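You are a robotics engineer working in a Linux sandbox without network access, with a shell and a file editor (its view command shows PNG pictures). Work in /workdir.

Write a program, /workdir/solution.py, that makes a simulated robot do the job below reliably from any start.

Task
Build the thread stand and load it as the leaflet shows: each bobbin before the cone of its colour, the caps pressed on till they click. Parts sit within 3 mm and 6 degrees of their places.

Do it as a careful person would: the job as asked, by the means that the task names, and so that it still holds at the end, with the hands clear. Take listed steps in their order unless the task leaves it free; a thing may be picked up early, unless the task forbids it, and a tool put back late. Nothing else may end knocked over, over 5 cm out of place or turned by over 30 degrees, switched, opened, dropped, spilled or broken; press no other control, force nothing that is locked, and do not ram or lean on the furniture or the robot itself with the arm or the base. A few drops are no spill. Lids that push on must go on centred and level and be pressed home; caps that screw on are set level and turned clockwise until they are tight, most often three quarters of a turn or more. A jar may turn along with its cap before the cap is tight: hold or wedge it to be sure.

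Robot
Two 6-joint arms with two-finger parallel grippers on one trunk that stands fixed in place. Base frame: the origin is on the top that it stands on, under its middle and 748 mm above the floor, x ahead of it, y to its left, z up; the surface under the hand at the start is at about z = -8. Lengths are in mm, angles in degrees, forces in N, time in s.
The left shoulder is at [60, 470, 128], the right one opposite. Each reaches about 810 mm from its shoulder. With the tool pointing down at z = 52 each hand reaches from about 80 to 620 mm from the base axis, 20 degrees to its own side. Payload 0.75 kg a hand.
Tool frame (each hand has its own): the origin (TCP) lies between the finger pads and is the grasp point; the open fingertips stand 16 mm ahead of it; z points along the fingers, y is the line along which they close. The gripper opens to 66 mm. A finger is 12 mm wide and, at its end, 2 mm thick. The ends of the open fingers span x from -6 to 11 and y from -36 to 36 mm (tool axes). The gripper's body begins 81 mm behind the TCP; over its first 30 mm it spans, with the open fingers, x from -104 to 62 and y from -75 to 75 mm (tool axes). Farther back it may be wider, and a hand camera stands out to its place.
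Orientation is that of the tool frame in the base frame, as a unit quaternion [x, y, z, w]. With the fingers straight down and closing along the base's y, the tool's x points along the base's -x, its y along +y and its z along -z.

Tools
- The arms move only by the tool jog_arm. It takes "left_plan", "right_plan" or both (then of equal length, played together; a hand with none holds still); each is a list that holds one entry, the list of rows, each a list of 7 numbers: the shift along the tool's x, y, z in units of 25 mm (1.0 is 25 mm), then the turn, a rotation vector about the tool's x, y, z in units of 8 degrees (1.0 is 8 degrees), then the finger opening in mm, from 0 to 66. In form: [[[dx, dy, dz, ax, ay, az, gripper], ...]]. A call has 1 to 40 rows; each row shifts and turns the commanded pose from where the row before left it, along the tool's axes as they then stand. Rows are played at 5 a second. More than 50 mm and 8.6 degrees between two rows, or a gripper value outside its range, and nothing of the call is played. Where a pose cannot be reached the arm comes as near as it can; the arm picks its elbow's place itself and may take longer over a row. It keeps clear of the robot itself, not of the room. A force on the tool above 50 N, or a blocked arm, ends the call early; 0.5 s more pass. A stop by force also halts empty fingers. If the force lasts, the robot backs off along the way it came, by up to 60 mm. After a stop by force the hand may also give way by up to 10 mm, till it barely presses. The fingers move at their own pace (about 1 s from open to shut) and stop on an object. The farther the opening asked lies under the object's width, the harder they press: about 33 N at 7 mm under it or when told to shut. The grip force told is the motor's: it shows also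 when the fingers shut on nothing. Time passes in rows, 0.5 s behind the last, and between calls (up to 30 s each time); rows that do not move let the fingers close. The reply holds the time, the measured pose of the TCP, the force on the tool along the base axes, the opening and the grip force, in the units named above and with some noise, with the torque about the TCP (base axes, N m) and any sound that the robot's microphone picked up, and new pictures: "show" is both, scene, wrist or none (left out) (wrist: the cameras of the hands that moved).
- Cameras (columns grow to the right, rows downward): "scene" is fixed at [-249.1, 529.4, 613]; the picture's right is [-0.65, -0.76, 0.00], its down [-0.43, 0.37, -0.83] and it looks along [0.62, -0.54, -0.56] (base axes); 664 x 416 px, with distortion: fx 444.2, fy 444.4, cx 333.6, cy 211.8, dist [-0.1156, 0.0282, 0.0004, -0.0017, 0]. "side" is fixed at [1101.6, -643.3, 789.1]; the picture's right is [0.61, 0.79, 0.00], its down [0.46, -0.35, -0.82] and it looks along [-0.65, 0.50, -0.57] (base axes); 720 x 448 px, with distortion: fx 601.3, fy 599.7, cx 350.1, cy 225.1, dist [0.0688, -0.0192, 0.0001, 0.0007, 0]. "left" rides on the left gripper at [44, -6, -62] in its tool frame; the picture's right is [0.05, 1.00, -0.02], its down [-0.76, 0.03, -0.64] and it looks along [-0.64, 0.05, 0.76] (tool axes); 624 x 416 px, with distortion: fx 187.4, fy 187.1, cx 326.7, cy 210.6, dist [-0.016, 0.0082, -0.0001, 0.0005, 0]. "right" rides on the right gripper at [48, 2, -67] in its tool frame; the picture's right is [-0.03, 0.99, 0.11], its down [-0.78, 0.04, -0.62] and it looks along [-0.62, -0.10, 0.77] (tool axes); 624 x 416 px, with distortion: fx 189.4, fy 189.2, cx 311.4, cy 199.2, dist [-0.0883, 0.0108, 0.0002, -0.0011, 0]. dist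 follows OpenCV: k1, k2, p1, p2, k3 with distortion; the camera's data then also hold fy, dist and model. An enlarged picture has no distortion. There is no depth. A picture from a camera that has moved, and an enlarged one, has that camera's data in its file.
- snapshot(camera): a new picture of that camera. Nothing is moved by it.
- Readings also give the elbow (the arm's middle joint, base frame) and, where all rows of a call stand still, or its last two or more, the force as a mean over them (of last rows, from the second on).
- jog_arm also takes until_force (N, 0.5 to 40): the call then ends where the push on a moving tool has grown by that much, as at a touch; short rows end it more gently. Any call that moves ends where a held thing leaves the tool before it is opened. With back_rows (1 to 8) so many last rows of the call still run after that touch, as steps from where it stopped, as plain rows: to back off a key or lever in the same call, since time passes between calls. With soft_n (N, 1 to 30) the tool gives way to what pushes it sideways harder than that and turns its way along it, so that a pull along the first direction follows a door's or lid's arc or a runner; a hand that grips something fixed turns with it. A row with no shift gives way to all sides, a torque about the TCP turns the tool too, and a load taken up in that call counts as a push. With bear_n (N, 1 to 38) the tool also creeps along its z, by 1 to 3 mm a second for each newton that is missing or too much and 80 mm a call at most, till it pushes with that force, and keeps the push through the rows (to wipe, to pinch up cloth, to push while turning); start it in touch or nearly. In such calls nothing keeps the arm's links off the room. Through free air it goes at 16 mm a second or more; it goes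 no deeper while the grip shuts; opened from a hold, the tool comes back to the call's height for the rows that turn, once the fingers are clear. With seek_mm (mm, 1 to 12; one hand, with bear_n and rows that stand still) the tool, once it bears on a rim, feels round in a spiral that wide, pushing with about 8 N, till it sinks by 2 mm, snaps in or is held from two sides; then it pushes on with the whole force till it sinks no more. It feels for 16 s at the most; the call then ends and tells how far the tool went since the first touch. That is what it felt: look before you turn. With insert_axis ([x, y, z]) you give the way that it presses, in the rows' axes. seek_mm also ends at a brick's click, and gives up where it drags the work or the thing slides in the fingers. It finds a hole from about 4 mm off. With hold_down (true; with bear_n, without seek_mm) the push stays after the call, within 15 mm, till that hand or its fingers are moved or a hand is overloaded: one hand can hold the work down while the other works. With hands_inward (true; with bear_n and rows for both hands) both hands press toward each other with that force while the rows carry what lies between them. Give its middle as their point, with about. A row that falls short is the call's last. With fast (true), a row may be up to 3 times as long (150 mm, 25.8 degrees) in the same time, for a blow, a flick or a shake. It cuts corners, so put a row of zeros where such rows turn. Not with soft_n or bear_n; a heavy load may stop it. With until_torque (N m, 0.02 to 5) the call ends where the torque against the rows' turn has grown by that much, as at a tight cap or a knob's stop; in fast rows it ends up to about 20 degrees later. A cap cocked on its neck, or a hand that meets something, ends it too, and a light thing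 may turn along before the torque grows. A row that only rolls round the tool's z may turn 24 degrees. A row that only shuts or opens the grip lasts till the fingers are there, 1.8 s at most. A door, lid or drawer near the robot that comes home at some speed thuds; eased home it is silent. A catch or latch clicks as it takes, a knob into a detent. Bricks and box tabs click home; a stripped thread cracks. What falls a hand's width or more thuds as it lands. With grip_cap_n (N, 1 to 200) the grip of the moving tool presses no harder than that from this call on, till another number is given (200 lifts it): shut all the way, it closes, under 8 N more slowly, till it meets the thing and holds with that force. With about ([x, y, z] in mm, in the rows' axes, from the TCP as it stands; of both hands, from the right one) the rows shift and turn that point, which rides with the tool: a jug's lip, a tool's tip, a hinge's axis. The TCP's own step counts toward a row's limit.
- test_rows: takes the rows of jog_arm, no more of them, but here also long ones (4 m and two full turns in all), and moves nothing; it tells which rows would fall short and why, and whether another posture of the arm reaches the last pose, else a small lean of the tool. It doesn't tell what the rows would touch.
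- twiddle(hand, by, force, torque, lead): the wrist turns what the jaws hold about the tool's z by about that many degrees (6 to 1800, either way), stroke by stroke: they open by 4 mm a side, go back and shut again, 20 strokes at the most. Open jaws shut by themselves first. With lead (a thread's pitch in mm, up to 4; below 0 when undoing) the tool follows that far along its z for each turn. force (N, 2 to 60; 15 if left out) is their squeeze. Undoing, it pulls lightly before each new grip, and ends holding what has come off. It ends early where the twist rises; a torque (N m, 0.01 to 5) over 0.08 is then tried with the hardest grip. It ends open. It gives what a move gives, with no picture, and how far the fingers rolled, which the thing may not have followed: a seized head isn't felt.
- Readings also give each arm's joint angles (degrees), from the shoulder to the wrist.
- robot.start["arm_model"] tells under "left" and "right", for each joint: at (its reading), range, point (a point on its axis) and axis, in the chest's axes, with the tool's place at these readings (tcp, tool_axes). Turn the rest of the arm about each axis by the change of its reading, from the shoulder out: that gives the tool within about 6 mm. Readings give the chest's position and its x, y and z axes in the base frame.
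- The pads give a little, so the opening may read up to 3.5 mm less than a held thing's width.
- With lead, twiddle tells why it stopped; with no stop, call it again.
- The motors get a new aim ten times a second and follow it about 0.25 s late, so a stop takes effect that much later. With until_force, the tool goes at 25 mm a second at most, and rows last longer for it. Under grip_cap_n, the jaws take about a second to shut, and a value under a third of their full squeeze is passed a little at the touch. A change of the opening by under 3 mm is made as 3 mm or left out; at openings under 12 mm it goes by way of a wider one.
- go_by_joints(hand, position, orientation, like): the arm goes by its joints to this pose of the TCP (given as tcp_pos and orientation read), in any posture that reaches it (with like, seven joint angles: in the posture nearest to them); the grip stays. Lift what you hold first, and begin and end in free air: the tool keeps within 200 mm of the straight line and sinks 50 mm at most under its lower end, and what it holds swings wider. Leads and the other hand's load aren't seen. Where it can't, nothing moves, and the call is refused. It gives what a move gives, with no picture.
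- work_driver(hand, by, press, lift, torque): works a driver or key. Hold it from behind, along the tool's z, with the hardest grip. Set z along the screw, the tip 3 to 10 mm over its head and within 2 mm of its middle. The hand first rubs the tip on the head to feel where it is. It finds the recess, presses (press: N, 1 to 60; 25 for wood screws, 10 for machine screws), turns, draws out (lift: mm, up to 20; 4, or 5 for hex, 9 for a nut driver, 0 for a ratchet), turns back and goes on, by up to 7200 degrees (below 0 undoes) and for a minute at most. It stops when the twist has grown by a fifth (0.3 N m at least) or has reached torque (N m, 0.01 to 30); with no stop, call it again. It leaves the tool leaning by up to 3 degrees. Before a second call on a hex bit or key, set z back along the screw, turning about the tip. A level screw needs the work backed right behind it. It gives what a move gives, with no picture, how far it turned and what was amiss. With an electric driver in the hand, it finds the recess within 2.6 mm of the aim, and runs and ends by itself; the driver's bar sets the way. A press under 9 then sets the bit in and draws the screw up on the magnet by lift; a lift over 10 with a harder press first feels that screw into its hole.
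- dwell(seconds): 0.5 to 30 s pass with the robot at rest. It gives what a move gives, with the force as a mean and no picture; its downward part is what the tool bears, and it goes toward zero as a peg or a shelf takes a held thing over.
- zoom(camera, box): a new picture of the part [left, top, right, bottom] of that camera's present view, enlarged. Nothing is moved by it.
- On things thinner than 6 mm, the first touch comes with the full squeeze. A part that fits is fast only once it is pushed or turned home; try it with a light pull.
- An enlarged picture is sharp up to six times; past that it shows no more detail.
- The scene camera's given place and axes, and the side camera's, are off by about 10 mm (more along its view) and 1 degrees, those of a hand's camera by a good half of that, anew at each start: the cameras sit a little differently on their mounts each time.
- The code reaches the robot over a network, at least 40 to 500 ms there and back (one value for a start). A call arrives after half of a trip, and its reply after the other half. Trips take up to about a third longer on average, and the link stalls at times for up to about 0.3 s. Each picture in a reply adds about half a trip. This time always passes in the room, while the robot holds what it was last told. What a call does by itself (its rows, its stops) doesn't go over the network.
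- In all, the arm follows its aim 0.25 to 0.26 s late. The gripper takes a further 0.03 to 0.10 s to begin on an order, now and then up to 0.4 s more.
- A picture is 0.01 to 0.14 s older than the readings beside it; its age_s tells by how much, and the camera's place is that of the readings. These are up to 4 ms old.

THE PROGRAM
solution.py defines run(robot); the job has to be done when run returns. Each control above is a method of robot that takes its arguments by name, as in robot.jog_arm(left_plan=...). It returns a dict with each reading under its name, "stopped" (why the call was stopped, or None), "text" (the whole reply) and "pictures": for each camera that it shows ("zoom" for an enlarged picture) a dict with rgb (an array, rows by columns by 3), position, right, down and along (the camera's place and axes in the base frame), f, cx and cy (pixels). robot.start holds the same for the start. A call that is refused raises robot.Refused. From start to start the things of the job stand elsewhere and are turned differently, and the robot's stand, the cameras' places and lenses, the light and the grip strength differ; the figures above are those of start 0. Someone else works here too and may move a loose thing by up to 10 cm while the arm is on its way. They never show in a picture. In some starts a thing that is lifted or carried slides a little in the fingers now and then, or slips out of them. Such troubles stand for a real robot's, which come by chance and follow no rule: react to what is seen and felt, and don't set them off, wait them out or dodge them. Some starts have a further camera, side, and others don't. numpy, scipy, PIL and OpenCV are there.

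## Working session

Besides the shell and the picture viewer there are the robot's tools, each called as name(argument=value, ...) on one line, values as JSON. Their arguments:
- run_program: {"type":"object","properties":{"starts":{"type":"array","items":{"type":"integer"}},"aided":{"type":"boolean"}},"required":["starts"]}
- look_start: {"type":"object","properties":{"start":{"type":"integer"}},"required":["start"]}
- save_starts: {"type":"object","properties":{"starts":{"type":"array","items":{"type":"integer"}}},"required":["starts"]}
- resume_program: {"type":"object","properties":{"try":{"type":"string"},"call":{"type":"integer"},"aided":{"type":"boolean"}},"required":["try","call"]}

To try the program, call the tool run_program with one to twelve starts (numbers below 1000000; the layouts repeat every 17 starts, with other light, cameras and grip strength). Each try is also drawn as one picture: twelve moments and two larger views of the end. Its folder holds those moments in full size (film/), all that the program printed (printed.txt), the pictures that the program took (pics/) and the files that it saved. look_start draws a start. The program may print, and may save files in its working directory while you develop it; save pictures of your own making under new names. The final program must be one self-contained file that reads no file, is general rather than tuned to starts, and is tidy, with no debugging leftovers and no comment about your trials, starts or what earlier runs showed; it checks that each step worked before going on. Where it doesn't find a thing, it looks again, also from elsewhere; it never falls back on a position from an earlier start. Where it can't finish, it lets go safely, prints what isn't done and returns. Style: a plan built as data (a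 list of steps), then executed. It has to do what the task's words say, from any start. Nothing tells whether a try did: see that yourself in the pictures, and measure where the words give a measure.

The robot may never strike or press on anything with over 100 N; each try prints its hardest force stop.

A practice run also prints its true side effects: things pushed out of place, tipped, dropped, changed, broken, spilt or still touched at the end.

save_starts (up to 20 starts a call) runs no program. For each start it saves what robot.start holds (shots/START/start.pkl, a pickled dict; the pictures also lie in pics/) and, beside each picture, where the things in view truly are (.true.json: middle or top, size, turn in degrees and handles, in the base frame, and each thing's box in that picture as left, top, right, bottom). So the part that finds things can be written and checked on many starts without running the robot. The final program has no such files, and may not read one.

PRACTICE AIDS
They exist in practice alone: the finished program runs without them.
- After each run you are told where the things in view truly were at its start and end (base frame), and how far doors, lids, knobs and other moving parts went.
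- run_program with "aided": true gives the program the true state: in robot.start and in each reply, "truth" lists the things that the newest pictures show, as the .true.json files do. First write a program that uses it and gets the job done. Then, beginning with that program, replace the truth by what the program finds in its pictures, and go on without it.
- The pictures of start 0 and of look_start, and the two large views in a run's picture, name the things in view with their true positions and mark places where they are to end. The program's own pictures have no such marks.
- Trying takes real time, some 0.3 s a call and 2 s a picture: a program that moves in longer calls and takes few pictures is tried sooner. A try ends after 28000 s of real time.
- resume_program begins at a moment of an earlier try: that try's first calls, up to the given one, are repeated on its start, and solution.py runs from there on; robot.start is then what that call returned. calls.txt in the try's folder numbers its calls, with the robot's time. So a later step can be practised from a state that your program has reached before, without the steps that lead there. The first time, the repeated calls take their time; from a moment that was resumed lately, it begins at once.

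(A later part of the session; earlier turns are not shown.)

```bash
cd /workdir && cat src/60_job.py
```

```text
# --------------------------------------------------------------------------------------- job

# A step seats one part: its foot's place on the stand, how far it slides home, the hardest push (N)
# to give it, and the body that it goes on or into, with that body's place.
Step = namedtuple("Step", "kind colour seat depth push target target_place")
TRIES = 9       # for each step


def build_plan(colours):
    """The leaflet's steps, for the stations' colours from left to right."""
    stations, light, firm, origin = list(zip(colours, PITCH)), 10, 30, (0, 0, 0)
    mast = (SOCKET_X, 0, SOCKET - 20)
    return [
        *(Step("bobbin", colour, (PEG_X, y, 0), 14, light, "peg", (PEG_X, y, 0)) for colour, y in stations),
        *(Step("pin", "grey", (HOLE_X, y, -14), 14, firm, "stand", origin) for y in PITCH[::-1]),
        *(Step("cone", colour, (HOLE_X, y, 4), 80, light, "pin", (HOLE_X, y, -14)) for colour, y in stations),
        *(Step("cap", "grey", (HOLE_X, y, 71), 13, 0, "pin", (HOLE_X, y, -14)) for y in PITCH[::-1]),
        Step("mast", "steel", mast, 20, firm, "socket", origin),
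        Step("bar", "teal", (SOCKET_X, 0, SOCKET + 68), 14, firm, "mast", mast),
    ]


def describe(step):
    station = f" at station {list(PITCH).index(step.seat[1]) + 1}" if step.seat[1] else ""
    return f"the {step.colour} {step.kind}{station}"


def aligned(shape, pose, like):
    """The part's pose, turned about its axis as near to another as its shape allows."""
    if pose[:3, 2] @ like[:3, 2] < 0 and shape.reversible:
        pose = pose @ shift(z=shape.height) @ turn("x", 180)
    spin = bearing((inv(pose) @ like)[:3, 1]) - 90
    return pose @ turn("z", spin if isinstance(shape, Lathe) else 180 * round(spin / 180))


class Handling:
    """One hand's dealing with one part, from taking it to letting it go."""

    def __init__(self, workshop, part, transfer):
        self.workshop, self.scene, self.calibration = workshop, workshop.scene, workshop.calibration
        self.part, self.arm, self.transfer = part, transfer.arm, transfer
        self.load = Body(part.shape, inv(transfer.grasp))       # the part in the tool's frame
        self.width = HOLDS[part.kind].width * self.scene.scale
        self.unloaded = 0.0     # the upward force that is read with nothing under the hand

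    @property
    def held(self):
        return Body(self.part.shape, self.arm.tool() @ self.load.pose)

    def close_in(self, tools, point):
        """Goes through these poses in turn, steering a point of the tool."""
        self.arm.glide(*tools[:2])
        for start, goal in zip(tools[1:], tools[2:]):
            note("      off", (carry(self.arm.tool(), point) - carry(start, point)))
            self.arm.steer(start, goal, point)

    def pick(self):
        """Takes the part after a last look at it, and lifts it."""
        arm, part, (_, _, grasp, planned, opening) = self.arm, self.part, self.transfer
        back = stand_off(part.shape, grasp)
        arm.order = opening
        self.workshop.travel(arm, planned @ back)
        sighting = self.scene.judge(part.kind, part.pose, [arm.look(around(part.body.corners, 18))], 14, part)
        note("pick", part, arm.name, self.transfer.cost, sighting.support, offset(inv(part.pose) @ sighting.pose)[:3], "tilt", 180 - angle(grasp[:3, 2], UP), grasp[2, 0] < 0)
        if sighting.support < 0.58 or part.colour not in sighting.colours:
            raise Trouble("it is not where it was seen")
        part.pose = sighting.pose
        tool = aligned(part.shape, part.pose, planned @ inv(grasp)) @ grasp
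        self.close_in([tool @ shift(z=-gap) for gap in (-back[2, 3] - 4, 15, 6, 0)], PADS)
        note("  at", offset(inv(tool) @ arm.tool())[:3])
        arm.grip(0)
        if abs(arm.opening + 1.5 - self.width) > 4.5:
            note("  width", arm.opening, self.width)
            arm.grip(opening)
            arm.glide(tool @ back)
            raise Trouble("the fingers missed it")
        part.pose = None
        arm.glide(shift(z=30) @ arm.tool())

    def measure(self, picture):
        """Finds the part in the fingers, where it may have slid or swung. Tells if it showed."""
        (shape, pose), tool = self.held, self.arm.tool()
        pads, blockers = tool @ shift(*PADS), self.scene.blockers()
        picture.fingers = Body(fingers(self.arm.opening + 4), picture.fingers.pose)
        slides, found = lattice(spread(20, 1), [0], spread(24, 1)), []
        for swing in spread(30, 200 / shape.radius):
            swung = pads @ turn("y", swing) @ inv(pads) @ pose
            moves = slides @ tool[:3, :3].T
            scores = scan([picture], Body(shape, swung), moves, 0.8, blockers)
            scores -= 0.002 * (norm(slides, axis=1) + abs(swing))
            found.append((scores.max(), shift(*moves[scores.argmax()]) @ swung))
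        starts = [pose] + [start for _, start in sorted(found, key=lambda entry: -entry[0])[:3]]
        doubt = leeway(2, 0.5, 2, 0.3 + 20 / shape.radius, 3, 0.3 + 20 / shape.radius)
        matches = [fit(picture, Body(shape, start), pads, doubt, 2.5, blockers) for start in starts]
        best = max(matches, key=lambda match: match.support + 0.03 * (match is matches[0]))
        note("  load", best.support, best.count, offset(inv(pose) @ best.pose))
        if best.support > 0.6:
            self.load = Body(shape, inv(tool) @ best.pose)
        return best.support > 0.6

    def placing(self, pose, depth):
        """The tool's pose for putting the part there as it is now held; the fingertips may land first."""
        for short in (1, 4, 9, 16):
            _, tool = self.workshop.planner.placing(self.arm, self.part, shift(z=short) @ pose, depth,
                                                    inv(self.load.pose), 4 if short == 1 else np.inf)
            if tool is not None:
                return shift(z=-short) @ tool
        raise Trouble("the hand cannot put it there")

    def line_up(self, step, other_side):
        """Holds the part beside its seat and measures both. Gives the seat's pose, or None."""
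        arm, scene, calibration = self.arm, self.scene, self.calibration
        depth, obstacles = step.depth * scene.scale, scene.obstacles()
        over = shift(z=depth + 20) @ self.placing(calibration.stand() @ scene.scaled(*step.seat), depth)

        def awkwardness(tool):
            way = [shift(z=z) @ tool for z in (0, 25, 50)] + [over]
            return strain(arm, [tool]) + 5 * (hand_risk(way, arm.opening, obstacles, 4)
                                              + load_risk(way, self.load, obstacles, 8))

        sides = [(sign * (1 - 2 * other_side) * 0.2, sign * (self.width / 2 + 16)) for sign in (-1, 1)]
        options = [(cost, over @ shift(y=y)) for cost, y in sides + [(0.8, 0)]]
        self.workshop.travel(arm, min(options, key=lambda entry: entry[0] + awkwardness(entry[1]))[1], self.load)

        calibration.loosen_stand(1.5)
        before = calibration.stand()
        picture, blockers = arm.look(), [self.held, *scene.blockers()[1:]]
        stand_seen = any(arm.observe(picture, scene.shapes["stand"], calibration.stand, reach, 0.7, blockers)
                         is not None for reach in (4, 12))
        seat = calibration.stand() @ scene.scaled(*step.seat)
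        mouth = carry(seat, depth * UP)
        near = self.held.corners if step.kind != "bar" else around(self.held.middle, 35)
        picture = arm.look(np.vstack([around(near, 10), around([mouth, mouth - 20 * UP], 18)]))
        load_seen = self.measure(picture)
        target = Body(scene.shapes[step.target], calibration.stand() @ scene.scaled(*step.target_place))
        blockers = [body for body in scene.blockers()[1:]
                    if body.shape is not target.shape or norm(body.middle - target.middle) > 5]
        match = fit(picture, target, shift(*mouth), leeway(1, 1, 1, 0.3, 0.3, 0.3), 3, [self.held, *blockers])
        note("  target", match.support, match.count, match.step[:3], "stand", stand_seen, offset(inv(before) @ calibration.stand())[[0, 1, 5]])
        if match.support > 0.6:
            seat = shift(*match.step[:3]) @ seat
        else:
            if not stand_seen:
                self.workshop.find_stand(arm, self.load)
            return None
        return seat if load_seen and angle(self.held.pose[:3, 2], UP) < 8 else None

    def height(self, point, place):
        """How far a point of the tool is above a place."""
        return carry(self.arm.tool(), point)[2] - place[2]

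    def poise(self, point, place):
        """Brings a point of the tool from a little above a place to just over it."""
        arm = self.arm
        for count in range(30):
            gap = self.height(point, place)
            if gap < 5.5 and norm(arm.arc_miss(point, place)[0]) < 0.25 + 0.01 * count:
                break
            arm.creep(point, place, np.clip(gap - 4, 0, 4) * (gap > 5.5))
        note("    poise", count, gap, arm.arc_miss(point, place)[0], arm.force)
        self.unloaded = arm.force[2]

    @property
    def thrust(self):
        """How hard the hand presses down (N)."""
        return self.arm.force[2] - self.unloaded

    def lower(self, point, place, trim=True):
        """Lowers a point of the tool gently to a place. Tells whether it got there unhindered."""
        for _ in range(20):
            gap = self.height(point, place)
            if gap < 0 or self.thrust > 3.5:
                break
            self.arm.creep(point, place + (gap - 3) * UP if trim else None, min(gap + 1, 3))
        return self.height(point, place) < 0

    def press(self, point, place, force, done):
        """Presses a point of the tool on a place, harder up to a force (N) till done; then eases off."""
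        arm, rest, resting_thrust = self.arm, self.arm.inverse(self.arm.aim), self.thrust
        for _ in range(12):
            if done() or self.thrust > force - 2:
                break
            arm.creep(point, place, push=min(force - self.thrust, 5))
            note("      push", self.thrust, carry(arm.tool(), point) - place)
        note("   press", force, self.thrust, carry(arm.tool(), point) - place)
        arm.drive([rest], 10)
        arm.creep(point, push=min(1 - resting_thrust, 0))

    def enter(self, seat, depth):
        """Lowers the part into the mouth of its seat and on down. Tells whether it went in."""
        arm, foot, mouth = self.arm, self.load.pose[:3, 3], carry(seat, depth * UP)
        goal = aligned(self.part.shape, seat, self.held.pose) @ inv(self.load.pose)
        arm.glide(*(shift(z=depth + gap) @ goal for gap in (21, 11)))
        self.poise(foot, mouth)
        self.lower(foot, mouth - 3.5 * UP, trim=False)
        note("  peck", self.held.pose[:3, 3] - mouth, self.thrust, angle(self.held.pose[:3, 2], UP))
        if self.height(foot, mouth) > -2.8:
            arm.glide(shift(z=20) @ arm.tool())
            return False
        if depth > 40:
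            self.lower(foot, mouth - 10 * UP)
            arm.glide(shift(z=12) @ goal, pace=6)
        self.lower(foot, seat[:3, 3] - UP)
        return True

    def miss(self, seat):
        """Looks how far the held part is off its seat, sideways and upward."""
        self.measure(self.arm.look(around(self.held.corners, 15)))
        x, y, z = self.held.pose[:3, 3] - seat[:3, 3]
        note("  miss", np.array([x, y, z]), angle(self.held.pose[:3, 2], UP))
        return np.hypot(x, y), z

    def seat(self, step):
        """Puts the held part on its seat, pushes it home and lets go."""
        arm, depth = self.arm, step.depth * self.scene.scale
        for attempt, (x, y) in enumerate([(0, 0)] * 3 + list(ring(0.9, 0, 5)[[0, 2, 4, 1, 3], :2])):
            seat = self.line_up(step, attempt % 2)
            arm.clicked = False
            if seat is None or not self.enter(shift(x, y) @ seat, depth):
                continue
            aside, high = self.miss(seat)
            if arm.clicked or aside < 6 and high < depth - 4:
                break
            arm.glide(shift(z=depth + 15) @ arm.tool())
        else:
            raise Trouble("it does not go onto its seat")
        foot, home = self.load.pose[:3, 3], seat[:3, 3]
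        self.press(foot, home, step.push, lambda: self.thrust > step.push / 4 and self.height(foot, home) < 2.2)
        note("  home", self.held.pose[:3, 3] - seat[:3, 3], arm.clicked)
        self.part.seat = self.scene.scaled(*step.seat)
        self.let_go()

    def click_home(self):
        """Presses on the seated cap with shut fingers, if it has not clicked yet. Tells if it has."""
        arm, tip, bodies = self.arm, PADS + 8 * UP, self.scene.obstacles()
        top = carry(self.calibration.stand() @ self.part.seat, self.part.shape.height * UP)

        def awkwardness(tool):
            return (strain(arm, [shift(z=30) @ tool]) + price(hand_risk([shift(z=9) @ tool], 0, bodies))
                    + (angle(tool[:3, 2], -UP) / 30) ** 2)

        tool = min((pointing(top, bearing(top - arm.shoulder) + swing, tilt) @ shift(*-tip)
                    for tilt in range(0, 50, 5) for swing in spread(45, 15)), key=awkwardness)
        for force in (36, 42):
            if arm.clicked:
                break
            self.workshop.travel(arm, shift(z=25) @ tool)
            arm.grip(0)
            arm.glide(shift(z=12) @ tool)
            self.poise(tip, top + 2 * UP)
            self.lower(tip, top - 4 * UP)
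            self.press(tip, carry(arm.tool(), tip), force, lambda: arm.clicked)
            arm.glide(shift(z=30) @ tool)
            note("  click_home", force, arm.clicked)
        return arm.clicked

    def put_down(self, rest):
        """Sets the held part down in this pose."""
        tool = self.placing(rest, 0)
        self.workshop.travel(self.arm, shift(z=35) @ tool, self.load)
        self.measure(self.arm.look(around(self.held.corners, 15)))
        tool = aligned(self.part.shape, rest, self.held.pose) @ inv(self.load.pose)
        self.arm.glide(*(shift(z=gap) @ tool for gap in (28, 14)))
        self.unloaded = self.arm.force[2] + 1
        self.lower(PADS, carry(tool, PADS) - 3 * UP)
        self.arm.creep(PADS, push=min(1 - self.thrust, 0))
        self.part.pose = rest
        self.let_go()

    def clings(self):
        """Looks whether the part has gone along with one of the opened fingers."""
        picture, tool = self.arm.look(around(self.held.corners, 15)), self.arm.tool()
        moves = lattice(spread(5, 1), spread(6, 0.5), spread(4, 1))
        scores = scan([picture], self.held, moves @ tool[:3, :3].T, 0.8)
        note("  free", moves[scores.argmax()], scores.max())
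        return abs(moves[scores.argmax(), 1]) > 2.2

    def let_go(self):
        """Opens the fingers, rolls them free of a part that clings to one, and draws back."""
        arm, width = self.arm, self.arm.opening
        arm.grip(width + 9)
        for roll in (16, 24) if self.part.kind in ("bobbin", "cone", "cap") else ():
            if not self.clings():
                break
            arm.grip(width + 5)
            arm.drive([arm.inverse(arm.aim) + [0, 0, 0, 0, 0, way * roll] for way in (1, -1, 0)], 10)
            arm.grip(width + 9)
        arm.grip(width + 13)
        arm.glide(arm.tool() @ stand_off(self.part.shape, inv(self.load.pose)))


class Job(Workshop):
    """Carries out the steps, each until it is seen to have worked."""

    def __init__(self, robot):
        super().__init__(robot)
        self.seated = {}        # the part of each step that is done
        self.unclicked = []

    def choose(self, step):
        """The part for a step, the transfer for it, and the pose to put it down in on the way, or None."""
        scene, planner = self.scene, self.planner
        seat = self.calibration.stand() @ scene.scaled(*step.seat)
        parts = [part for part in scene.parts if (part.kind, part.colour) == (step.kind, step.colour)
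                 and part.seat is None and part.pose is not None]
        if not parts:
            self.search()
            raise Trouble("it is not found")
        best, limit = None, 12.0
        for part in sorted(parts, key=lambda part: -part.pose[2, 2]):
            transfer = planner.transfer(part, part.pose, seat, step.depth, limit)
            if transfer:
                best, limit = (part, transfer, None), transfer.cost
        for part in parts if limit > 2 else ():
            relay = planner.relay(part, seat, step.depth, limit - 0.5 if best else 20)
            if relay:
                return part, relay[1], relay[0]
        if best is None:
            raise Trouble("no hand can bring it")
        return best

    def sits(self, part, arm=None):
        """Whether the part shows on its seat, to this hand as it stands or else from elsewhere."""
        for bias in [None] * bool(arm) + [-25, 25]:
            if bias == -25:
                self.find_stand()
            seat = self.calibration.stand() @ part.seat
            area = around(Body(part.shape, seat).corners, 18)
            if bias:
                arm = self.aim_at(area, part.seat[2, 3] + part.shape.height + 130, bias, 35)
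            sighting = self.scene.judge(part.kind, seat, [arm.look(area)], 5, part)
            miss = offset(inv(seat) @ aligned(part.shape, sighting.pose, seat))
            note("  sits", part, bias, sighting.support, miss)
            if sighting.support > 0.55 and max(norm(miss[:2]), abs(miss[2]), norm(miss[3:])) < 4.5:
                return True
        return False

    def recover(self, handling):
        """After a mishap: frees the hand, draws it back and finds the part again."""
        arm, part = handling.arm, handling.part
        near = handling.held.middle if part.pose is None else part.body.middle
        for _, rest in sorted(self.planner.rests(part, near), key=lambda entry: entry[0]):
            with contextlib.suppress(Trouble):
                if arm.holding:
                    handling.put_down(rest)
                    return
        arm.grip(max(arm.order, handling.width + 11))
        part.pose = part.seat = None
        self.search(near)

    def carry_out(self, step):
        """Makes one try at a step, or brings its part to where the next try can take it."""
        part, transfer, rest = self.choose(step)
        handling = Handling(self, part, transfer)
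        try:
            handling.pick()
            if rest is not None:
                note("  relay", (inv(self.calibration.tray()) @ rest)[:3, 2:].T.ravel())
                handling.put_down(rest)
                return
            handling.seat(step)
            if not self.sits(part, transfer.arm):
                raise Trouble("it does not sit on its seat")
            if step.kind == "cap" and not handling.click_home():
                self.unclicked.append(step)
        except Trouble as trouble:
            note("TROUBLE", part, trouble)
            self.recover(handling)
            raise
        self.seated[step] = part

    def inspect(self):
        """Looks whether the seated parts that show still sit; those that do not count as lost."""
        self.find_stand()
        scene = self.scene
        area = around(np.vstack([body.corners for body in scene.blockers()[3:]]), 25)
        picture = self.aim_at(area, 250, 0, 40).look(area)
        for step, part in list(self.seated.items()):
            if step.kind != "pin":
                sighting = scene.judge(part.kind, part.pose, [picture], 4, part)
                note("inspect", part, sighting.support, offset(inv(part.pose) @ sighting.pose))
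                if sighting.support < 0.55 and not self.sits(part):
                    part.pose = part.seat = None
                    del self.seated[step]

    def work_through(self, plan):
        """Does the steps in their order; one that keeps failing waits for the others of its kind."""
        tries = dict.fromkeys(plan, 0)
        while left := [step for step in plan if step not in self.seated]:
            step = min((step for step in left if step.kind == left[0].kind), key=lambda step: tries[step] // 3)
            if tries[step] == TRIES:
                raise Trouble(f"{describe(step)} keeps failing")
            tries[step] += 1
            try:
                self.carry_out(step)
            except Trouble as trouble:
                print(f"Trying again, {describe(step)}: {trouble}")
            if len(self.seated) == len(plan):
                self.inspect()


def run(robot):
    job, plan = Job(robot), None
    try:
        views = job.calibrate()
        plan = build_plan(job.read_leaflet())
        job.take_stock(views)
        job.work_through(plan)
    except (Trouble, robot.Refused) as trouble:
        print("Giving up:", trouble)
    with contextlib.suppress(Trouble, robot.Refused):
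        job.park()
    if plan is None:
        print("Not done: all of the job")
        return
    undone = [describe(step) for step in plan if step not in job.seated]
    undone += [f"the click of {describe(step)}" for step in job.unclicked]
    print("Not done: " + "; ".join(undone) if undone else "The stand is built and loaded.")
```

```bash
cd /workdir && sed -n 220,290p src/10_geometry.py && sed -n 1,50p src/30_arm.py && cat src/50_planner.py
```

```text
                         [(10.25, 10.9), (10.25, 11.45), (10, 11.7)]], [(3.3, 0.45), (3.3, 11.25)], scale),
        "pin": Lathe([[(3.8, 0), (5, 1.2), (5, 14)], [(16, 14.2), (16, 17.4), (15.4, 18)],
                      [(6, 18), (6, 96.2), (4.2, 98)]], [], scale),
        "cone": Lathe([[(21, 0), (21, 3)], [(19.8, 3), (16.8, 60)],
                       [(11.2, 60), (11.2, 65.3), (10.5, 66)]],
                      [(7.2, 0), (19.8, 3), (11.25, 60.05), (7.2, 66)], scale),
        "cap": Lathe([[(12.5, 0), (13, 0.5), (13, 17), (11, 19)]], [(6.4, 0), (11, 19)], scale),
        "mast": Lathe([[(5.8, 0), (7, 1.2), (7, 20)], [(9, 20), (9, 23.3), (8.3, 24)],
                       [(7, 24), (7, 84)], [(9, 84), (9, 88)],
                       [(4, 88), (4, 100.8), (2.8, 102)]], [], scale),
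    }


TABLE_Z, BLOCK_Z = -28.0, -6.0
DRAWING = turn("y", 29.7) @ shift(0, -97, 45.5) @ turn("y", -90) @ np.diag([0.52, 0.52, 0.52, 1])


def furnishings(scale):
    """The shapes around the stand, in the tray's frame, which is the stand's when that is centred."""
    rims = [lattice(xs, ys, (TABLE_Z, -16.5)) for xs, ys in (
        ((-171, -165), (-380, 380)), ((123, 129), (-380, 380)),
        ((-171, 129), (-380, -374)), ((-171, 129), (374, 380)))]
    block = lattice((-12, 104), (190, 366), (-PLATE, BLOCK_Z))
    return {
        "table": Shape([lattice((-500, 450), (-700, 700), (-60, TABLE_Z))], [], scale),
        "tray": Shape([lattice((-171, 129), (-380, 380), (TABLE_Z, -PLATE))], [], scale),
        "rim": Shape(rims, [], scale),
        "block": Shape([block], [], scale),
        "landmarks": Shape([*rims, block], [rectangle(58, 88, BLOCK_Z, 8, 46, 278)], scale,
                           [rectangle(150 - k, 380 - k, -16.5, 9, -21) for k in (0, 6)]),
    }


def leaflet(scale):
    """The leaflet, marked with its view from above. Its origin is the middle of its front edge."""
    drawn = np.vstack([rectangle(66, 145, 0, 16), rectangle(9, 120, 0, 24, SOCKET_X),
                       *(ring(21, 0, 12, HOLE_X, y) for y in PITCH),
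                       *(ring(10.25, 0, 10, PEG_X, y) for y in PITCH)])
    drawn = np.hstack([carry(DRAWING, drawn[:, :3]), unit(drawn[:, 3:] @ DRAWING[:3, :3].T)])
    easel = np.vstack([lattice((0, 195), (-212, 212), [0]), lattice([154.3], (-212, 212), [270])])
    return Shape([easel + [0.3, 0, 0]], [drawn], scale)


# A finger's corners in the tool's frame; y counts outward from half the opening.
FINGER = {
    "tip_near": (8.44, 0.18, 15.84), "tip_far": (-1.44, 0.13, 16.16), "tip_out": (8.65, 1.37, 15.87),
    "knee_in": (18.0, 6.5, -36.7), "knee_out": (19.25, 23.04, -36.36),
    "root_far": (-26.4, 7.54, -50.78), "root_out": (-26.4, 26.0, -55.0),
    "window_tip": (2.39, 1.64, -2.34), "window_far": (-17.5, 7.35, -55.39),
    "window_near": (10.0, 6.37, -43.18),
}
PADS = np.array([3.5, 0.0, 8.0])       # the middle of the grip
FINGER_EDGES = [("tip_near", "tip_far", 10), ("tip_out", "knee_out", 14),
                ("tip_far", "root_far", 14), ("window_tip", "window_far", 10),
                ("window_tip", "window_near", 10)]


def fingers(opening):
    pieces, edges = [], []
    for side in (-1, 1):
        at = {name: (x, side * (y + opening / 2), z) for name, (x, y, z) in FINGER.items()}
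        pieces.append(list(at.values()))
        pieces.append(lattice((-27, 25), side * (opening / 2 + np.array([7, 27])), (-64, -40)))
        edges += [line(at[a], at[b], count) for a, b, count in FINGER_EDGES]
    return Shape(pieces, edges)
# ------------------------------------------------------------------------------- calibration

class Trouble(Exception):
    """A step did not work out; the job may try it again."""


class Calibration:
    """A Kalman filter over the places of stand and tray, their size, and both arms' errors."""

    WORK = [60, 80, 15, 10, 0.05,                   # the stand's x, y, z, yaw and size
            60, 80, 10]                             # the tray's x, y and yaw
    ARM = [1.2, 1.2, 1.2, 3, 2, 3,                  # joint offsets
           3, 3, 3, 0.5, 0.5, 0.01,                 # the arm's foot
           3.5, 3.5, 6, 0.4, 0.4, 0.4,              # the camera's mount
           0.5, 0.3]                                # sag of shoulder and wrist

    def __init__(self):
        self.state = np.r_[330, 0, 20, 0, 1, 330, 0, 0, np.zeros(2 * len(self.ARM))]
        self.scale = 1.0        # that of the shapes in use
        self.forget()

    def forget(self):
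        self.covariance = leeway(*self.WORK, *self.ARM, *self.ARM)

    def errors(self, index, state=None):
        return (self.state if state is None else state)[len(self.WORK):].reshape(2, -1)[index]

    def stand(self, state=None):
        x, y, z, yaw = (self.state if state is None else state)[:4]
        return shift(x, y, z) @ turn("z", yaw)

    def tray(self, state=None):
        x, y, z, yaw = (self.state if state is None else state)[[5, 6, 2, 7]]
        return shift(x, y, z) @ turn("z", yaw)

    def centre_tray(self):
        self.state[5:8] = self.state[[0, 1, 3]]

    def fix_scale(self):
        column = self.covariance[:, 4]
        self.covariance = self.covariance - np.outer(column, column) / column[4]
        self.scale = self.state[4]

    def loosen_stand(self, distance):
        """Allows for the stand having been pushed by about this much."""
        self.covariance[[0, 1, 3], [0, 1, 3]] += np.square([distance, distance, 0.4 * distance])

    def observe(self, picture, shape, seen_at, noise, reach, need, blockers=(), start=None):
        """Fits a shape that seen_at(state) places in the camera's frame, and learns from it.

# ---------------------------------------------------------------------------------- planning

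# How each kind of part is gripped: its width, the heights on it that will do, how far ahead of
# the TCP the pads take it, and the tool's best tilt and its heading against it.
Hold = namedtuple("Hold", "width heights ahead tilt heading", defaults=[0])
HOLDS = {
    "bobbin": Hold(20.5, (6,), 12, 5),
    "pin": Hold(12, (76, 58, 44), 6, 10),
    "cone": Hold(36, (40, 50), 6, 15),
    "cap": Hold(26, (9,), 9, 5),
    "mast": Hold(14, (58,), 8, 35),
    "bar": Hold(18, (7,), 11, 5, 90),
}
Transfer = namedtuple("Transfer", "cost arm grasp pick opening")


def pointing(place, heading, tilt):
    """A tool pose: fingers down, then tilted toward the heading with the camera underneath."""
    return shift(*place) @ turn("z", heading) @ turn("y", 180 - tilt)


def grasps(part, upright):
    """The ways to grip a part that is to end upright or not, as (cost, the tool's pose in its frame)."""
    hold = HOLDS[part.kind]
    for rank, height in enumerate(hold.heights):
        for tilt in range(-95, 96, 10):
            grasp = pointing(height * part.shape.scale * UP, hold.heading, tilt) @ shift(-3.5, 0, -hold.ahead)
            lowest = carry(grasp, list(FINGER.values()))[:, 2].min()
            rise = np.clip(2 - lowest, 0, 3)
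            askew = tilt - hold.tilt if upright else abs(tilt) - 90
            yield 0.3 * rank + (askew / 45) ** 2, shift(z=rise) @ grasp


def stand_off(shape, grasp):
    """The step back, in the tool's frame, that takes the open fingers clear of a part."""
    return shift(z=-np.clip(26 - carry(inv(grasp), shape.corners)[:, 2].min(), 32, 60))


@cache
def hand(opening):
    """Points on the hand, in the tool's frame."""
    def box(xs, ys, zs):
        points = lattice(*(np.linspace(a, b, 2 + int(abs(b - a) / 18)) for a, b in (xs, ys, zs)))
        return points[((points == points.min(0)) | (points == points.max(0))).any(1)]

    finger = [line(FINGER[a], FINGER[b], 12)[:, :3] for a, b in (
        ("tip_near", "knee_in"), ("tip_out", "knee_out"), ("tip_far", "root_far"), ("tip_far", "root_out"))]
    finger = np.vstack([*finger, *FINGER.values(), box((-27, 22), (7, 26), (-62, -46))]) + [0, opening / 2, 0]
    return np.vstack([finger, finger * [1, -1, 1], box((-22, 22), (-75, 75), (-100, -64)),
                      box((-38, 30), (-30, 30), (-235, -110)), box((-108, -45), (-24, 24), (-150, -103)),
                      box((36, 62), (-17, 17), (-82, -56))])


def risk(points, room, bodies):
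    """For each body, 0 if all points have the room that they want and 1 at a touch; summed."""
    total, low, high = 0.0, points.min(0) - room.max(), points.max(0) + room.max()
    for body in bodies:
        corners = body.corners
        least, most = corners.min(0), corners.max(0)
        if (least > high).any() or (most < low).any():
            continue
        wanted = room + 3 * (body.shape.radius < 90)
        near = np.maximum(least - points, points - most).max(1) < wanted
        if near.any():
            total += max(1 - (body.clearance(points[near]) / wanted[near]).min(), 0) ** 2
    return total


def hand_risk(tools, opening, bodies, extra=0.0):
    """The risk for the hand at all these poses; its tips want less room than its body."""
    points = hand(round(opening))
    room = extra + np.clip(3.4 - 0.12 * points[:, 2], 1.5, 13)
    return risk(np.vstack([carry(tool, points) for tool in tools]), np.tile(room, len(tools)), bodies)


def load_risk(tools, load, bodies, room):
    """The risk for a body that the hand holds at all these poses."""
    points = np.vstack([carry(tool @ load.pose, load.shape.points[::2]) for tool in tools])
    return risk(points, np.full(len(points), room), bodies)


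def strain(arm, tools):
    """How awkward the worst of these poses is for the arm; infinite if one is out of reach."""
    worst = 0.0
    for tool in tools:
        joints = arm.posture(tool)
        if joints is None:
            return np.inf
        cramped = np.maximum(1 - np.abs(joints[:, None] - arm.limits).min(1) / 24, 0)
        worst = max(worst, 3 * cramped @ cramped + (joints[3] / 100) ** 2 + (joints[5] / 170) ** 2)
    return worst


def cheapest(options, surcharge, limit=np.inf):
    """The cheapest (cost, option) once the slow surcharge(option, leeway) is added to each cost."""
    best = (limit, None)
    for cost, option in sorted(options, key=lambda entry: entry[0]):
        if cost >= best[0]:
            break
        extra, result = surcharge(option, best[0] - cost)
        if cost + extra < best[0]:
            best = (cost + extra, result)
    return best if best[1] is not None else (np.inf, None)


def price(danger):
    return 6 * danger if danger < 1 else np.inf


def spins(shape, pose):
    """The poses that are as good as this one for a part, being turned about its axis."""
    if not isinstance(shape, Lathe):
        return [pose, pose @ turn("z", 180)]
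    if abs(pose[2, 2]) > 0.8:
        return [pose @ turn("z", spin) for spin in range(0, 360, 12)]
    ends = [pose] + [pose @ shift(z=shape.height) @ turn("x", 180)] * shape.reversible
    return [end @ turn("z", bearing(end[2]) + spin) for end in ends for spin in (0, 180, 20, -20, 160, 200)]


class Planner:
    """Chooses grips and routes that are within reach and touch nothing."""

    def __init__(self, scene, arms):
        self.scene, self.arms = scene, arms

    def stooping(self, tool):
        """The cost of bringing the hand's body low beside the tray, where other things lie about."""
        tray, body = self.scene.fixture("tray"), carry(tool, [(62, 0, -56), (-108, 0, -103)])
        heights = body[:, 2] - tray.middle[2]
        beside = tray.clearance(body - heights[:, None] * UP) > 0
        return (beside * np.maximum(55 - heights, 0) ** 2).sum() / 400

    def picking(self, arm, part, pose, grasp, limit=np.inf):
        """The best (cost, (tool pose, opening)) for taking the part from this pose."""
        bodies, back = self.scene.obstacles(part), stand_off(part.shape, grasp)
        tools = [spun @ grasp for spun in spins(part.shape, pose)]
        costs = [strain(arm, [tool, tool @ back, shift(z=30) @ tool]) + self.stooping(tool) for tool in tools]
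        options = [(cost + penalty, (tool, HOLDS[part.kind].width + slack))
                   for cost, tool in zip(costs, tools) for slack, penalty in ((20, 0), (10, 0.5))]

        def surcharge(option, _):
            tool, opening = option
            way = [tool, tool @ shift(z=back[2, 3] / 2), tool @ back, shift(z=25) @ tool]
            return price(hand_risk(way, opening, bodies)), option

        return cheapest(options, surcharge, limit)

    def placing(self, arm, part, pose, depth, grasp, limit=np.inf):
        """The best (cost, tool pose) for lowering the part to this pose from depth above it."""
        bodies, back = self.scene.obstacles(part), stand_off(part.shape, grasp)
        tools = [spun @ grasp for spun in spins(part.shape, pose)]
        options = [(strain(arm, [shift(z=depth + 15) @ tool, tool, tool @ back]), tool) for tool in tools]

        def surcharge(tool, _):
            way = [tool, tool @ shift(z=back[2, 3] / 2), tool @ back]
            way += [shift(z=z) @ tool for z in np.arange(15, depth + 30, 20)]
            return price(hand_risk(way, HOLDS[part.kind].width + 10, bodies)), tool

        return cheapest(options, surcharge, limit)

    def transfer(self, part, start, goal, depth, limit=12.0):
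        """The best way for one hand to take the part from start to goal, or None."""
        def surcharge(option, leeway_left):
            arm, grasp = option
            first, pick = self.picking(arm, part, start, grasp, leeway_left)
            if pick is None:
                return np.inf, None
            second, _ = self.placing(arm, part, goal, depth, grasp, leeway_left - first)
            return first + second, (arm, grasp, *pick)

        able = [arm for arm in self.arms
                if max(norm(pose[:3, 3] - arm.shoulder) for pose in (start, goal)) < arm.links.sum()]
        # To be lined up, the part's foot and the seat under it have to be in the camera's view.
        options = [(cost + 6 * (depth > 0 and not arm.sees(carry(inv(grasp), -20 * UP))), (arm, grasp))
                   for cost, grasp in grasps(part, abs(goal[2, 2]) > 0.8) for arm in able]
        cost, best = cheapest(options, surcharge, limit)
        return best and Transfer(cost, *best)

    def rests(self, part, near):
        """Poses in which the part could be put down on the tray, as (cost, pose), roomy and near first."""
        scene, shape = self.scene, part.shape
        spots = carry(scene.calibration.tray(), scene.scale * lattice(spread(110, 20) - 20, spread(340, 20), [-PLATE]))
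        others = [*scene.blockers(part), scene.fixture("rim")]
        room = np.min([body.clearance(spots + 3 * UP) for body in others], 0)
        costs = norm(spots - near, axis=1) / 300 + (np.maximum(70 - room, 0) / 30) ** 2
        leans = [(0, 0)] + [(shape.lying, yaw) for yaw in range(0, 360, 45)] * isinstance(shape, Lathe)
        for _ in range(3):
            best = costs.argmin()
            for lean, yaw in leans:
                pose = resting(shape, spots[best], lean, yaw)
                points = carry(pose, shape.points)
                unsteady = (lean == 0) == (part.kind in ("pin", "mast"))
                if risk(points, np.full(len(points), 6.0), others) == 0:
                    yield costs[best] + 3 * unsteady, pose
            costs[norm(spots - spots[best], axis=1) < 70] = np.inf

    def relay(self, part, goal, depth, limit):
        """A pose to put the part down in for a better grip, and the transfer to it; or None."""
        def surcharge(rest, leeway_left):
            onward = self.transfer(part, rest, goal, depth, min(leeway_left, 8))
            righting = rest[2, 2] - part.pose[2, 2] > 0.5
            later = onward.cost if onward else 8 if righting else np.inf
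            first = self.transfer(part, part.pose, rest, 0, leeway_left - later)
            return (first.cost + later, (rest, first)) if first else (np.inf, None)

        return cheapest(self.rests(part, goal[:3, 3]), surcharge, limit)[1]

    @staticmethod
    def raised(arm, tool, height):
        """The posture for the tool lifted to a height, and drawn in as far as its reach needs."""
        lift = max(height - tool[2, 3], 0)
        inward = unit((arm.shoulder - tool[:3, 3]) * [1, 1, 0])
        postures = (arm.posture(shift(*lift * (UP + pull * inward)) @ tool) for pull in (0, 0.3, 0.6, 1, -0.5))
        return next((joints for joints in postures if joints is not None), None)

    def route(self, arm, goal, load=None):
        """Postures that lead to the goal over the lowest clear way; load is a body in the hand."""
        end, bodies = arm.posture(goal), self.scene.obstacles()
        if end is None:
            raise Trouble("the place is out of reach")

        def surcharge(height, _):
            way = [arm.joints, self.raised(arm, arm.tool(), height), self.raised(arm, goal, height), end]
            way = [joints for joints in way if joints is not None]
            tools = [arm.tool(joints) for a, b in zip(way, way[1:])
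                     for joints in np.linspace(a, b, 2 + int(np.abs(b - a) @ [0.5, 0.4, 0.3, 0.1, 0.1, 0.1]))]
            across = [arm.tool(joints) for joints in np.linspace(way[1], way[-2], 30)]
            danger = hand_risk(tools, arm.opening, bodies) + hand_risk(across, arm.opening, bodies, 14)
            if load:
                danger += load_risk(tools, load, bodies, 5) + load_risk(across, load, bodies, 24)
            return 10 * danger, way[1:]

        lowest = min(arm.tool()[2, 3], goal[2, 3])
        return cheapest([(lift / 150, lowest + lift) for lift in range(0, 260, 25)], surcharge)[1]
```

```bash
cd /workdir && cat src/40_scene.py src/55_lookout.py
```

```text
# ------------------------------------------------------------------------------------- scene

HUES = {"red": 0, "yellow": 48, "green": 128, "teal": 183, "blue": 225}
COLOURS = ("red", "yellow", "green", "blue")
TILE = 60.0         # the side of the squares in which the table is searched
STUB = 14.0         # how deep a pin or the mast stands in the block


def paint(pictures, points, blockers=()):
    """The names that would do for the colour that the pictures show at these points."""
    colours = np.vstack([np.ones((1, 3))] + [
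        picture.colours(picture.project(points))[picture.shows(points, blockers)] for picture in pictures])
    chroma = colours @ np.exp(2j * np.pi * np.arange(3) / 3) / (colours.max(1) + 15)
    vivid = chroma[abs(chroma) >= np.percentile(abs(chroma), 85)].mean()
    names = ["steel"]
    if np.median(abs(chroma)) < 0.42:
        names.append("grey")
    if abs(vivid) > 0.17:
        names.append(max(HUES, key=lambda name: np.cos(np.angle(vivid) - np.radians(HUES[name]))))
    return names


class Part:
    """One of the kit's parts, with what is known of where it is."""

    def __init__(self, kind, colour, shape):
        self.kind, self.colour, self.shape = kind, colour, shape
        self.pose = None        # None while it is held or lost
        self.seat = None        # its pose in the stand's frame, once it is seated

    def __str__(self):
        return f"{self.colour} {self.kind}"

    @property
    def body(self):
        return Body(self.shape, self.pose)


Sighting = namedtuple("Sighting", "kind pose support colours")


class Scene:
    """What stands where, as far as the pictures have shown it."""

    def __init__(self, calibration):
        self.calibration, self.scale = calibration, calibration.scale
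        self.shapes = kit(self.scale) | furnishings(self.scale)
        self.leaflet = Body(leaflet(1.0), calibration.tray() @ self.scaled(170, 0, TABLE_Z))
        contents = [*itertools.product(("bobbin", "cone"), COLOURS), *[("pin", "grey")] * 4,
                    *[("cap", "grey")] * 4, ("mast", "steel"), ("bar", "teal")]
        self.parts = [Part(kind, colour, self.shapes[kind]) for kind, colour in contents]

    def scaled(self, x, y, z):
        return shift(*self.scale * np.array([x, y, z], float))

    def fixture(self, name):
        place = self.calibration.stand if name == "stand" else self.calibration.tray
        return Body(self.shapes[name], place())

    def blockers(self, without=None):
        """The bodies that can hide something, the stand first."""
        for part in self.parts:
            if part.seat is not None:
                part.pose = self.calibration.stand() @ part.seat
        return [self.fixture("stand"), self.fixture("block"), self.leaflet,
                *(part.body for part in self.parts if part.pose is not None and part is not without)]

    def obstacles(self, without=None):
        """The bodies that the hands keep clear of."""
        return [*self.blockers(without), *map(self.fixture, ("table", "tray", "rim"))]

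    def floor(self, places, sunk=0.0):
        """The height of what is under each place; on the block, less what a thing is sunk by."""
        heights = np.full(len(places), self.fixture("table").corners[:, 2].max())
        for name in ("tray", "rim", "block", "stand"):
            body = self.fixture(name)
            top = min(body.corners[:, 2].max(), body.pose[2, 3])
            over = body.clearance(places * [1, 1, 0] + (top - 1) * UP) < 0
            heights[over] = top - sunk * (name == "block")
        return heights

    @staticmethod
    def best_views(pictures, place, count):
        """The pictures that show most of the surroundings of a place, the best first."""
        around = place + lattice((-25, 0, 25), (-25, 0, 25), (0, 30))
        merits = [picture.shows(around).mean() * min(picture.per_mm(place), 2.5) for picture in pictures]
        return [pictures[k] for k in np.argsort(merits)[::-1][:count] if merits[k] > 0.12]

    def candidates(self, kind, lean, pictures, tiles):
        """The likeliest poses of a kind of part that rests on one of the tiles at this lean."""
        shape, found = self.shapes[kind], []
        offsets = lattice(spread(TILE / 2, 2), spread(TILE / 2, 2), [0]) @ self.calibration.tray()[:3, :3].T
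        round_about = isinstance(shape, Lathe) and lean % 180 == 0
        yaws = [0] if round_about else np.arange(0, 180 if kind == "bar" else 360, 380 / shape.radius)
        sunk = STUB * self.scale * (kind in ("pin", "mast") and lean == 0)
        for tile in tiles:
            views = self.best_views(pictures, tile, 3 if round_about else 2)
            moves = offsets + (self.floor(tile + offsets, sunk) - tile[2])[:, None] * UP
            for yaw in yaws if views else ():
                pose = resting(shape, tile, lean, yaw)
                scores = scan(views, Body(shape, pose), moves, 1.3 if round_about else 2)
                for _ in range(3 if round_about else 1):
                    best = scores.argmax()
                    found.append((scores[best], shift(*moves[best]) @ pose))
                    scores[norm(offsets - offsets[best], axis=1) < 12] = 0
        return [pose for score, pose in sorted(found, key=lambda entry: -entry[0])[:25] if score > 0.25]

    def judge(self, kind, pose, pictures, reach=5, without=None):
        """Fits a candidate in the best picture of it, and tries the result in the next best."""
        shape, blockers, matches = self.shapes[kind], self.blockers(without), []
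        views = self.best_views(pictures, carry(pose, shape.middle), 2) or pictures[:1]
        turning = 0 if isinstance(shape, Lathe) and abs(pose[2, 2]) > 0.99 else reach
        for picture in views:
            matches.append(seek(picture, Body(shape, pose), reach, turning, blockers))
            pose = matches[0].pose
        counts = np.array([match.count for match in matches])
        support = counts @ [match.support for match in matches] / (counts.sum() + 6)
        return Sighting(kind, pose, support, paint(views, carry(pose, shape.inside), blockers))

    def forget_moved(self, pictures):
        """Counts as lost the loose parts whose places these pictures show without them."""
        for part in self.parts:
            if part.pose is not None and part.seat is None:
                corners, blockers = part.body.corners, self.blockers(part)
                views = [picture for picture in pictures if picture.shows(corners, blockers).mean() > 0.7]
                if views and self.judge(part.kind, part.pose, views, 8, part).support < 0.5:
                    note("gone", part)
                    part.pose = None

    def sightings(self, kinds, pictures, tiles, tipped):
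        """What looks like these kinds of part on the tiles, upright or tipped over; the best first."""
        found = []
        for kind in sorted(kinds):
            leans = [self.shapes[kind].lying] + [180] * (kind in ("cap", "cone")) if tipped else [0]
            found += [self.judge(kind, pose, pictures) for lean in leans
                      for pose in self.candidates(kind, lean, pictures, tiles)]
        return sorted(found, key=lambda sighting: -sighting.support)

    def taken(self, sighting):
        """Whether something known fills the place of a sighting."""
        filled = carry(sighting.pose, self.shapes[sighting.kind].inside)
        return any((body.clearance(filled) < (2 if body.shape.radius < 90 else -1)).mean() > 0.3
                   for body in self.blockers())

    def tiles(self, xs, ys):
        """The middles of the squares that cover these ranges, given in the tray's frame."""
        spots = lattice(*(np.arange(low + TILE / 2, high + TILE / 2, TILE) for low, high in (xs, ys)), [0])
        places = carry(self.calibration.tray(), spots - PLATE * self.scale * UP)
        return places[self.leaflet.clearance(places + 40 * UP) > -15]
# ----------------------------------------------------------------------------- looking about

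# The left hand's views of the stand for calibration: place, heading, tilt and finger opening.
CALIBRATION_VIEWS = [
    ((0, 150, 210), -75, 0, 66), ((-130, 60, 190), -20, 5, 50), ((20, 190, 145), -110, 15, 66),
    ((-50, 60, 120), -60, 22, 40), ((-110, 230, 145), -60, 35, 66), ((10, 150, 170), -135, -10, 66),
    ((-90, 130, 220), -45, 0, 66), ((-120, 10, 160), -5, 10, 50), ((0, 100, 150), -90, 10, 66),
]
# The places, in the tray's frame, that a survey looks at: first a quick round, then a thorough one.
QUICK_ROUND = [(x, y) for y in (320, -320) for x in (-110, -20, 70, 190)]
THOROUGH_ROUND = [(x, y) for y in (420, 230, 60, -60, -230, -420) for x in (-130, 30, 190)
                  if x < 190 or abs(y) > 200]


def around(points, margin):
    """Points that enclose the given ones with a margin."""
    return (np.reshape(points, (-1, 1, 3)) + margin * np.vstack([np.eye(3), -np.eye(3)])).reshape(-1, 3)


class Workshop:
    """Both arms and what they know of the table: moving about, calibrating and finding things."""

    def __init__(self, robot):
        self.calibration = Calibration()
        self.arms = [Arm(robot, name, self.calibration) for name in ("left", "right")]
        self.scene = self.planner = None
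        self.busy = None        # the arm that is not parked

    @staticmethod
    def parking(arm):
        return pointing((270, arm.side * 420, 230), -arm.side * 12, 0)

    def travel(self, arm, goal, load=None):
        """Takes a hand to a pose in free air, once the other one is out of the way."""
        if self.busy is not arm:
            self.park()
        self.busy = arm
        arm.follow(self.planner.route(arm, goal, load) if self.planner else [arm.posture(goal)])

    def park(self):
        if self.busy:
            self.travel(self.busy, self.parking(self.busy))
            self.busy = None

    def calibrate(self):
        """Finds the stand and learns each arm's errors from it. Gives the (arm, picture) pairs."""
        calibration, stand, seen = self.calibration, kit(1.0)["stand"], []
        for arm in self.arms:
            count = 0
            for (x, y, z), heading, tilt, opening in CALIBRATION_VIEWS:
                tool = calibration.stand() @ pointing((x, arm.side * y, z), arm.side * heading, tilt)
                if count == 6 or arm.posture(tool) is None:
                    continue
                arm.order = opening
                self.travel(arm, tool)
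                picture = arm.look()
                arm.observe_fingers(picture)
                starts = [inv(picture.pose) @ guess for guess in plate_guesses(picture, calibration.stand())]
                poses = (arm.observe(picture, stand, calibration.stand, 8, 0.75, start=start)
                         for start in [None] * (count > 2) + starts)
                pose = next((pose for pose in poses if pose is not None), None)
                if pose is None:
                    continue
                seen.append((arm, picture, pose))
                count += 1
                if count % 3 == 0:      # the first views were weighed at a poor estimate
                    calibration.forget()
                    for other, picture, pose in seen:
                        other.observe_fingers(other.register(picture))
                        other.observe(picture, stand, calibration.stand, 2, 0.7, start=pose)
            note("calibrated", arm.name, count, calibration.state[:4], calibration.errors(arm.index)[:6])
            if count < 3:
                raise Trouble("the stand is not found")
        calibration.centre_tray()
        calibration.fix_scale()
        self.scene = Scene(calibration)
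        self.planner = Planner(self.scene, self.arms)
        return [(arm, picture) for arm, picture, _ in seen]

    def aim_at(self, points, height, bias=0.0, slant=25.0, arm=None, load=None):
        """Points a hand's camera at the points from a height over the stand's top. Gives its arm.

        The camera looks away from its arm's shoulder, turned by the bias as far as it can.
        """
        place, options = points.mean(0), []
        eye_z = self.calibration.stand()[2, 3] + height
        for hand_used, swing, tilt in itertools.product([arm] if arm else self.arms, spread(100, 20), (0, 15, 30)):
            heading = bearing(place - hand_used.shoulder) + swing
            steep = max(slant, tilt + 20)
            eye = place + (eye_z - place[2]) * carry(turn("z", heading), (-np.tan(np.radians(steep)), 0, 1))
            tool = pointing(eye, heading, tilt) @ shift(*-hand_used.lens_pose()[:3, 3])
            cost = ((swing - bias) / 60) ** 2 + abs(tilt + 25 - slant) / 30 + 0.3 * (hand_used is not self.busy)
            options.append((cost + strain(hand_used, [tool]), (hand_used, tool)))
        obstacles = self.scene.obstacles()
        _, best = cheapest(options, lambda option, _: (price(hand_risk(option[1:], 66, obstacles, 15)), option))
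        if best is None:
            raise Trouble("no hand can look there")
        arm, tool = best
        if not load:
            arm.order = 66
        self.travel(arm, tool, load)
        return arm

    def survey(self, places, bias, views=()):
        """Looks at these places on and beside the tray. Gives the pictures."""
        scene, calibration, views = self.scene, self.calibration, list(views)
        for x, y in places:
            area = carry(calibration.tray(), lattice((x - 90, x + 120), (y - 170, y + 170), (-25, 30)))
            with contextlib.suppress(Trouble):
                arm = self.aim_at(area, 245, bias * np.sign(y), 20)
                views.append((arm, arm.look(area)))
        for arm, picture in views:
            arm.observe(picture, scene.shapes["landmarks"], calibration.tray, 5, 0.6, [scene.fixture("stand")])
        return [arm.register(picture) for arm, picture in views]

    def identify(self, pictures, tiles, kinds):
        """Finds lost parts of these kinds in the pictures; what is doubtful gets a close look."""
        scene, refuted = self.scene, []

        def claimant(sighting):
            return next((part for part in scene.parts if part.pose is None and part.kind == sighting.kind
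                         and part.colour in sighting.colours), None)

        found = []
        for tipped, least in ((False, 0.62), (True, 0.48)):
            found += scene.sightings({part.kind for part in scene.parts if part.pose is None} & kinds,
                                     pictures, tiles, tipped)
            found.sort(key=lambda sighting: -sighting.support)
            while found and found[0].support > least and len(refuted) < 6:
                sighting = found.pop(0)
                body = Body(scene.shapes[sighting.kind], sighting.pose)
                if not claimant(sighting) or scene.taken(sighting) or any(
                        kind == sighting.kind and norm(middle - body.middle) < 5 and axis @ body.pose[:3, 2] > 0.98
                        for kind, middle, axis in refuted):
                    continue
                first = sighting.support
                if sighting.support < 0.76 or tipped:
                    with contextlib.suppress(Trouble):
                        area = around(body.corners, 22)
                        picture = self.aim_at(area, 190, -30).look(area)
                        sighting = scene.judge(sighting.kind, sighting.pose, [picture], 14)
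                if sighting.support > 0.64 and claimant(sighting) and not scene.taken(sighting):
                    note("found", claimant(sighting), first, sighting.support, (inv(self.calibration.tray()) @ sighting.pose)[:3, 3], sighting.pose[2, 2])
                    claimant(sighting).pose = sighting.pose
                else:
                    note("refuted", sighting.kind, first, sighting.support, sighting.colours, (inv(self.calibration.tray()) @ sighting.pose)[:3, 3], sighting.pose[2, 2])
                    refuted.append((sighting.kind, body.middle, body.pose[:3, 2]))

    def take_stock(self, views):
        """Finds all the parts."""
        scene, pictures = self.scene, self.survey(QUICK_ROUND, 25, views)
        self.identify(pictures, scene.tiles((-150, -90), (-30, 30)), {"bar"})
        sides = np.vstack([scene.tiles((-200, 330), ys) for ys in ((130, 520), (-520, -130))])
        self.identify(pictures, sides, set(HOLDS) - {"bar"})
        self.search()

    def search(self, near=None):
        """Finds lost parts again: first near a place, then all over the table."""
        scene = self.scene
        rounds = [(THOROUGH_ROUND, bias, (-260, 340), (-570, 570)) for bias in (-15, 40)]
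        if near is not None:
            x, y, _ = carry(inv(self.calibration.tray()), near)
            rounds.insert(0, ([(x - 50, y), (x + 50, y)], 0, (x - 150, x + 150), (y - 150, y + 150)))
        for places, bias, xs, ys in rounds:
            if all(part.pose is not None for part in scene.parts):
                break
            note("search", len(places), [str(part) for part in scene.parts if part.pose is None])
            pictures = self.survey(places, bias)
            if len(places) == 2:
                pictures += self.survey(places[:1], 50)
            scene.forget_moved(pictures)
            self.identify(pictures, scene.tiles(xs, ys), set(HOLDS))

    def find_stand(self, arm=None, load=None):
        """Finds the stand again, which may have been moved."""
        calibration, (stand, *blockers) = self.calibration, self.scene.blockers()
        for bias in (0, 40, -40):
            arm = self.aim_at(stand.corners, 280, bias, 28, arm, load)
            picture = arm.look(around(stand.corners, 80))
            match = seek(picture, stand, 120, 30, blockers)
            note("find stand", match.support, offset(inv(stand.pose) @ match.pose))
            if match.support > 0.55:
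                calibration.loosen_stand(50)
                arm.observe(picture, stand.shape, calibration.stand, 4, 0.5, blockers, inv(picture.pose) @ match.pose)
                return
        raise Trouble("the stand is not found")

    def read_leaflet(self):
        """The stations' colours, left to right, as the leaflet's view from above shows them."""
        scene, expected = self.scene, self.scene.leaflet.pose
        for aside, bias in ((0, -25), (0, -40), (120, -30), (-100, -10)):
            drawing = carry(scene.leaflet.pose @ shift(y=aside), scene.leaflet.shape.marks[:, :3])
            picture = self.aim_at(drawing, 200, bias, 45, self.arms[1]).look(around(drawing, 70))
            shapes = [leaflet(size) for size in np.arange(0.9, 1.08, 0.015)]
            matches = [seek(picture, Body(shape, expected), 140, 24) for shape in shapes]
            shape, match = max(zip(shapes, matches), key=lambda entry: entry[1].support * entry[1].count)
            note("leaflet", shape.scale, match.support, match.count, offset(inv(expected) @ match.pose))
            if match.support < 0.7 or match.count < 80:
                continue
            scene.leaflet = Body(shape, match.pose)
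            discs = [shape.scale * carry(DRAWING, ring(6.5, 0, 12, PEG_X, y)[:, :3]) for y in PITCH]
            colours = [paint([picture], carry(match.pose, disc))[-1] for disc in discs]
            note("leaflet", colours)
            if sorted(colours) == sorted(COLOURS):
                return colours
        raise Trouble("the leaflet cannot be read")
```

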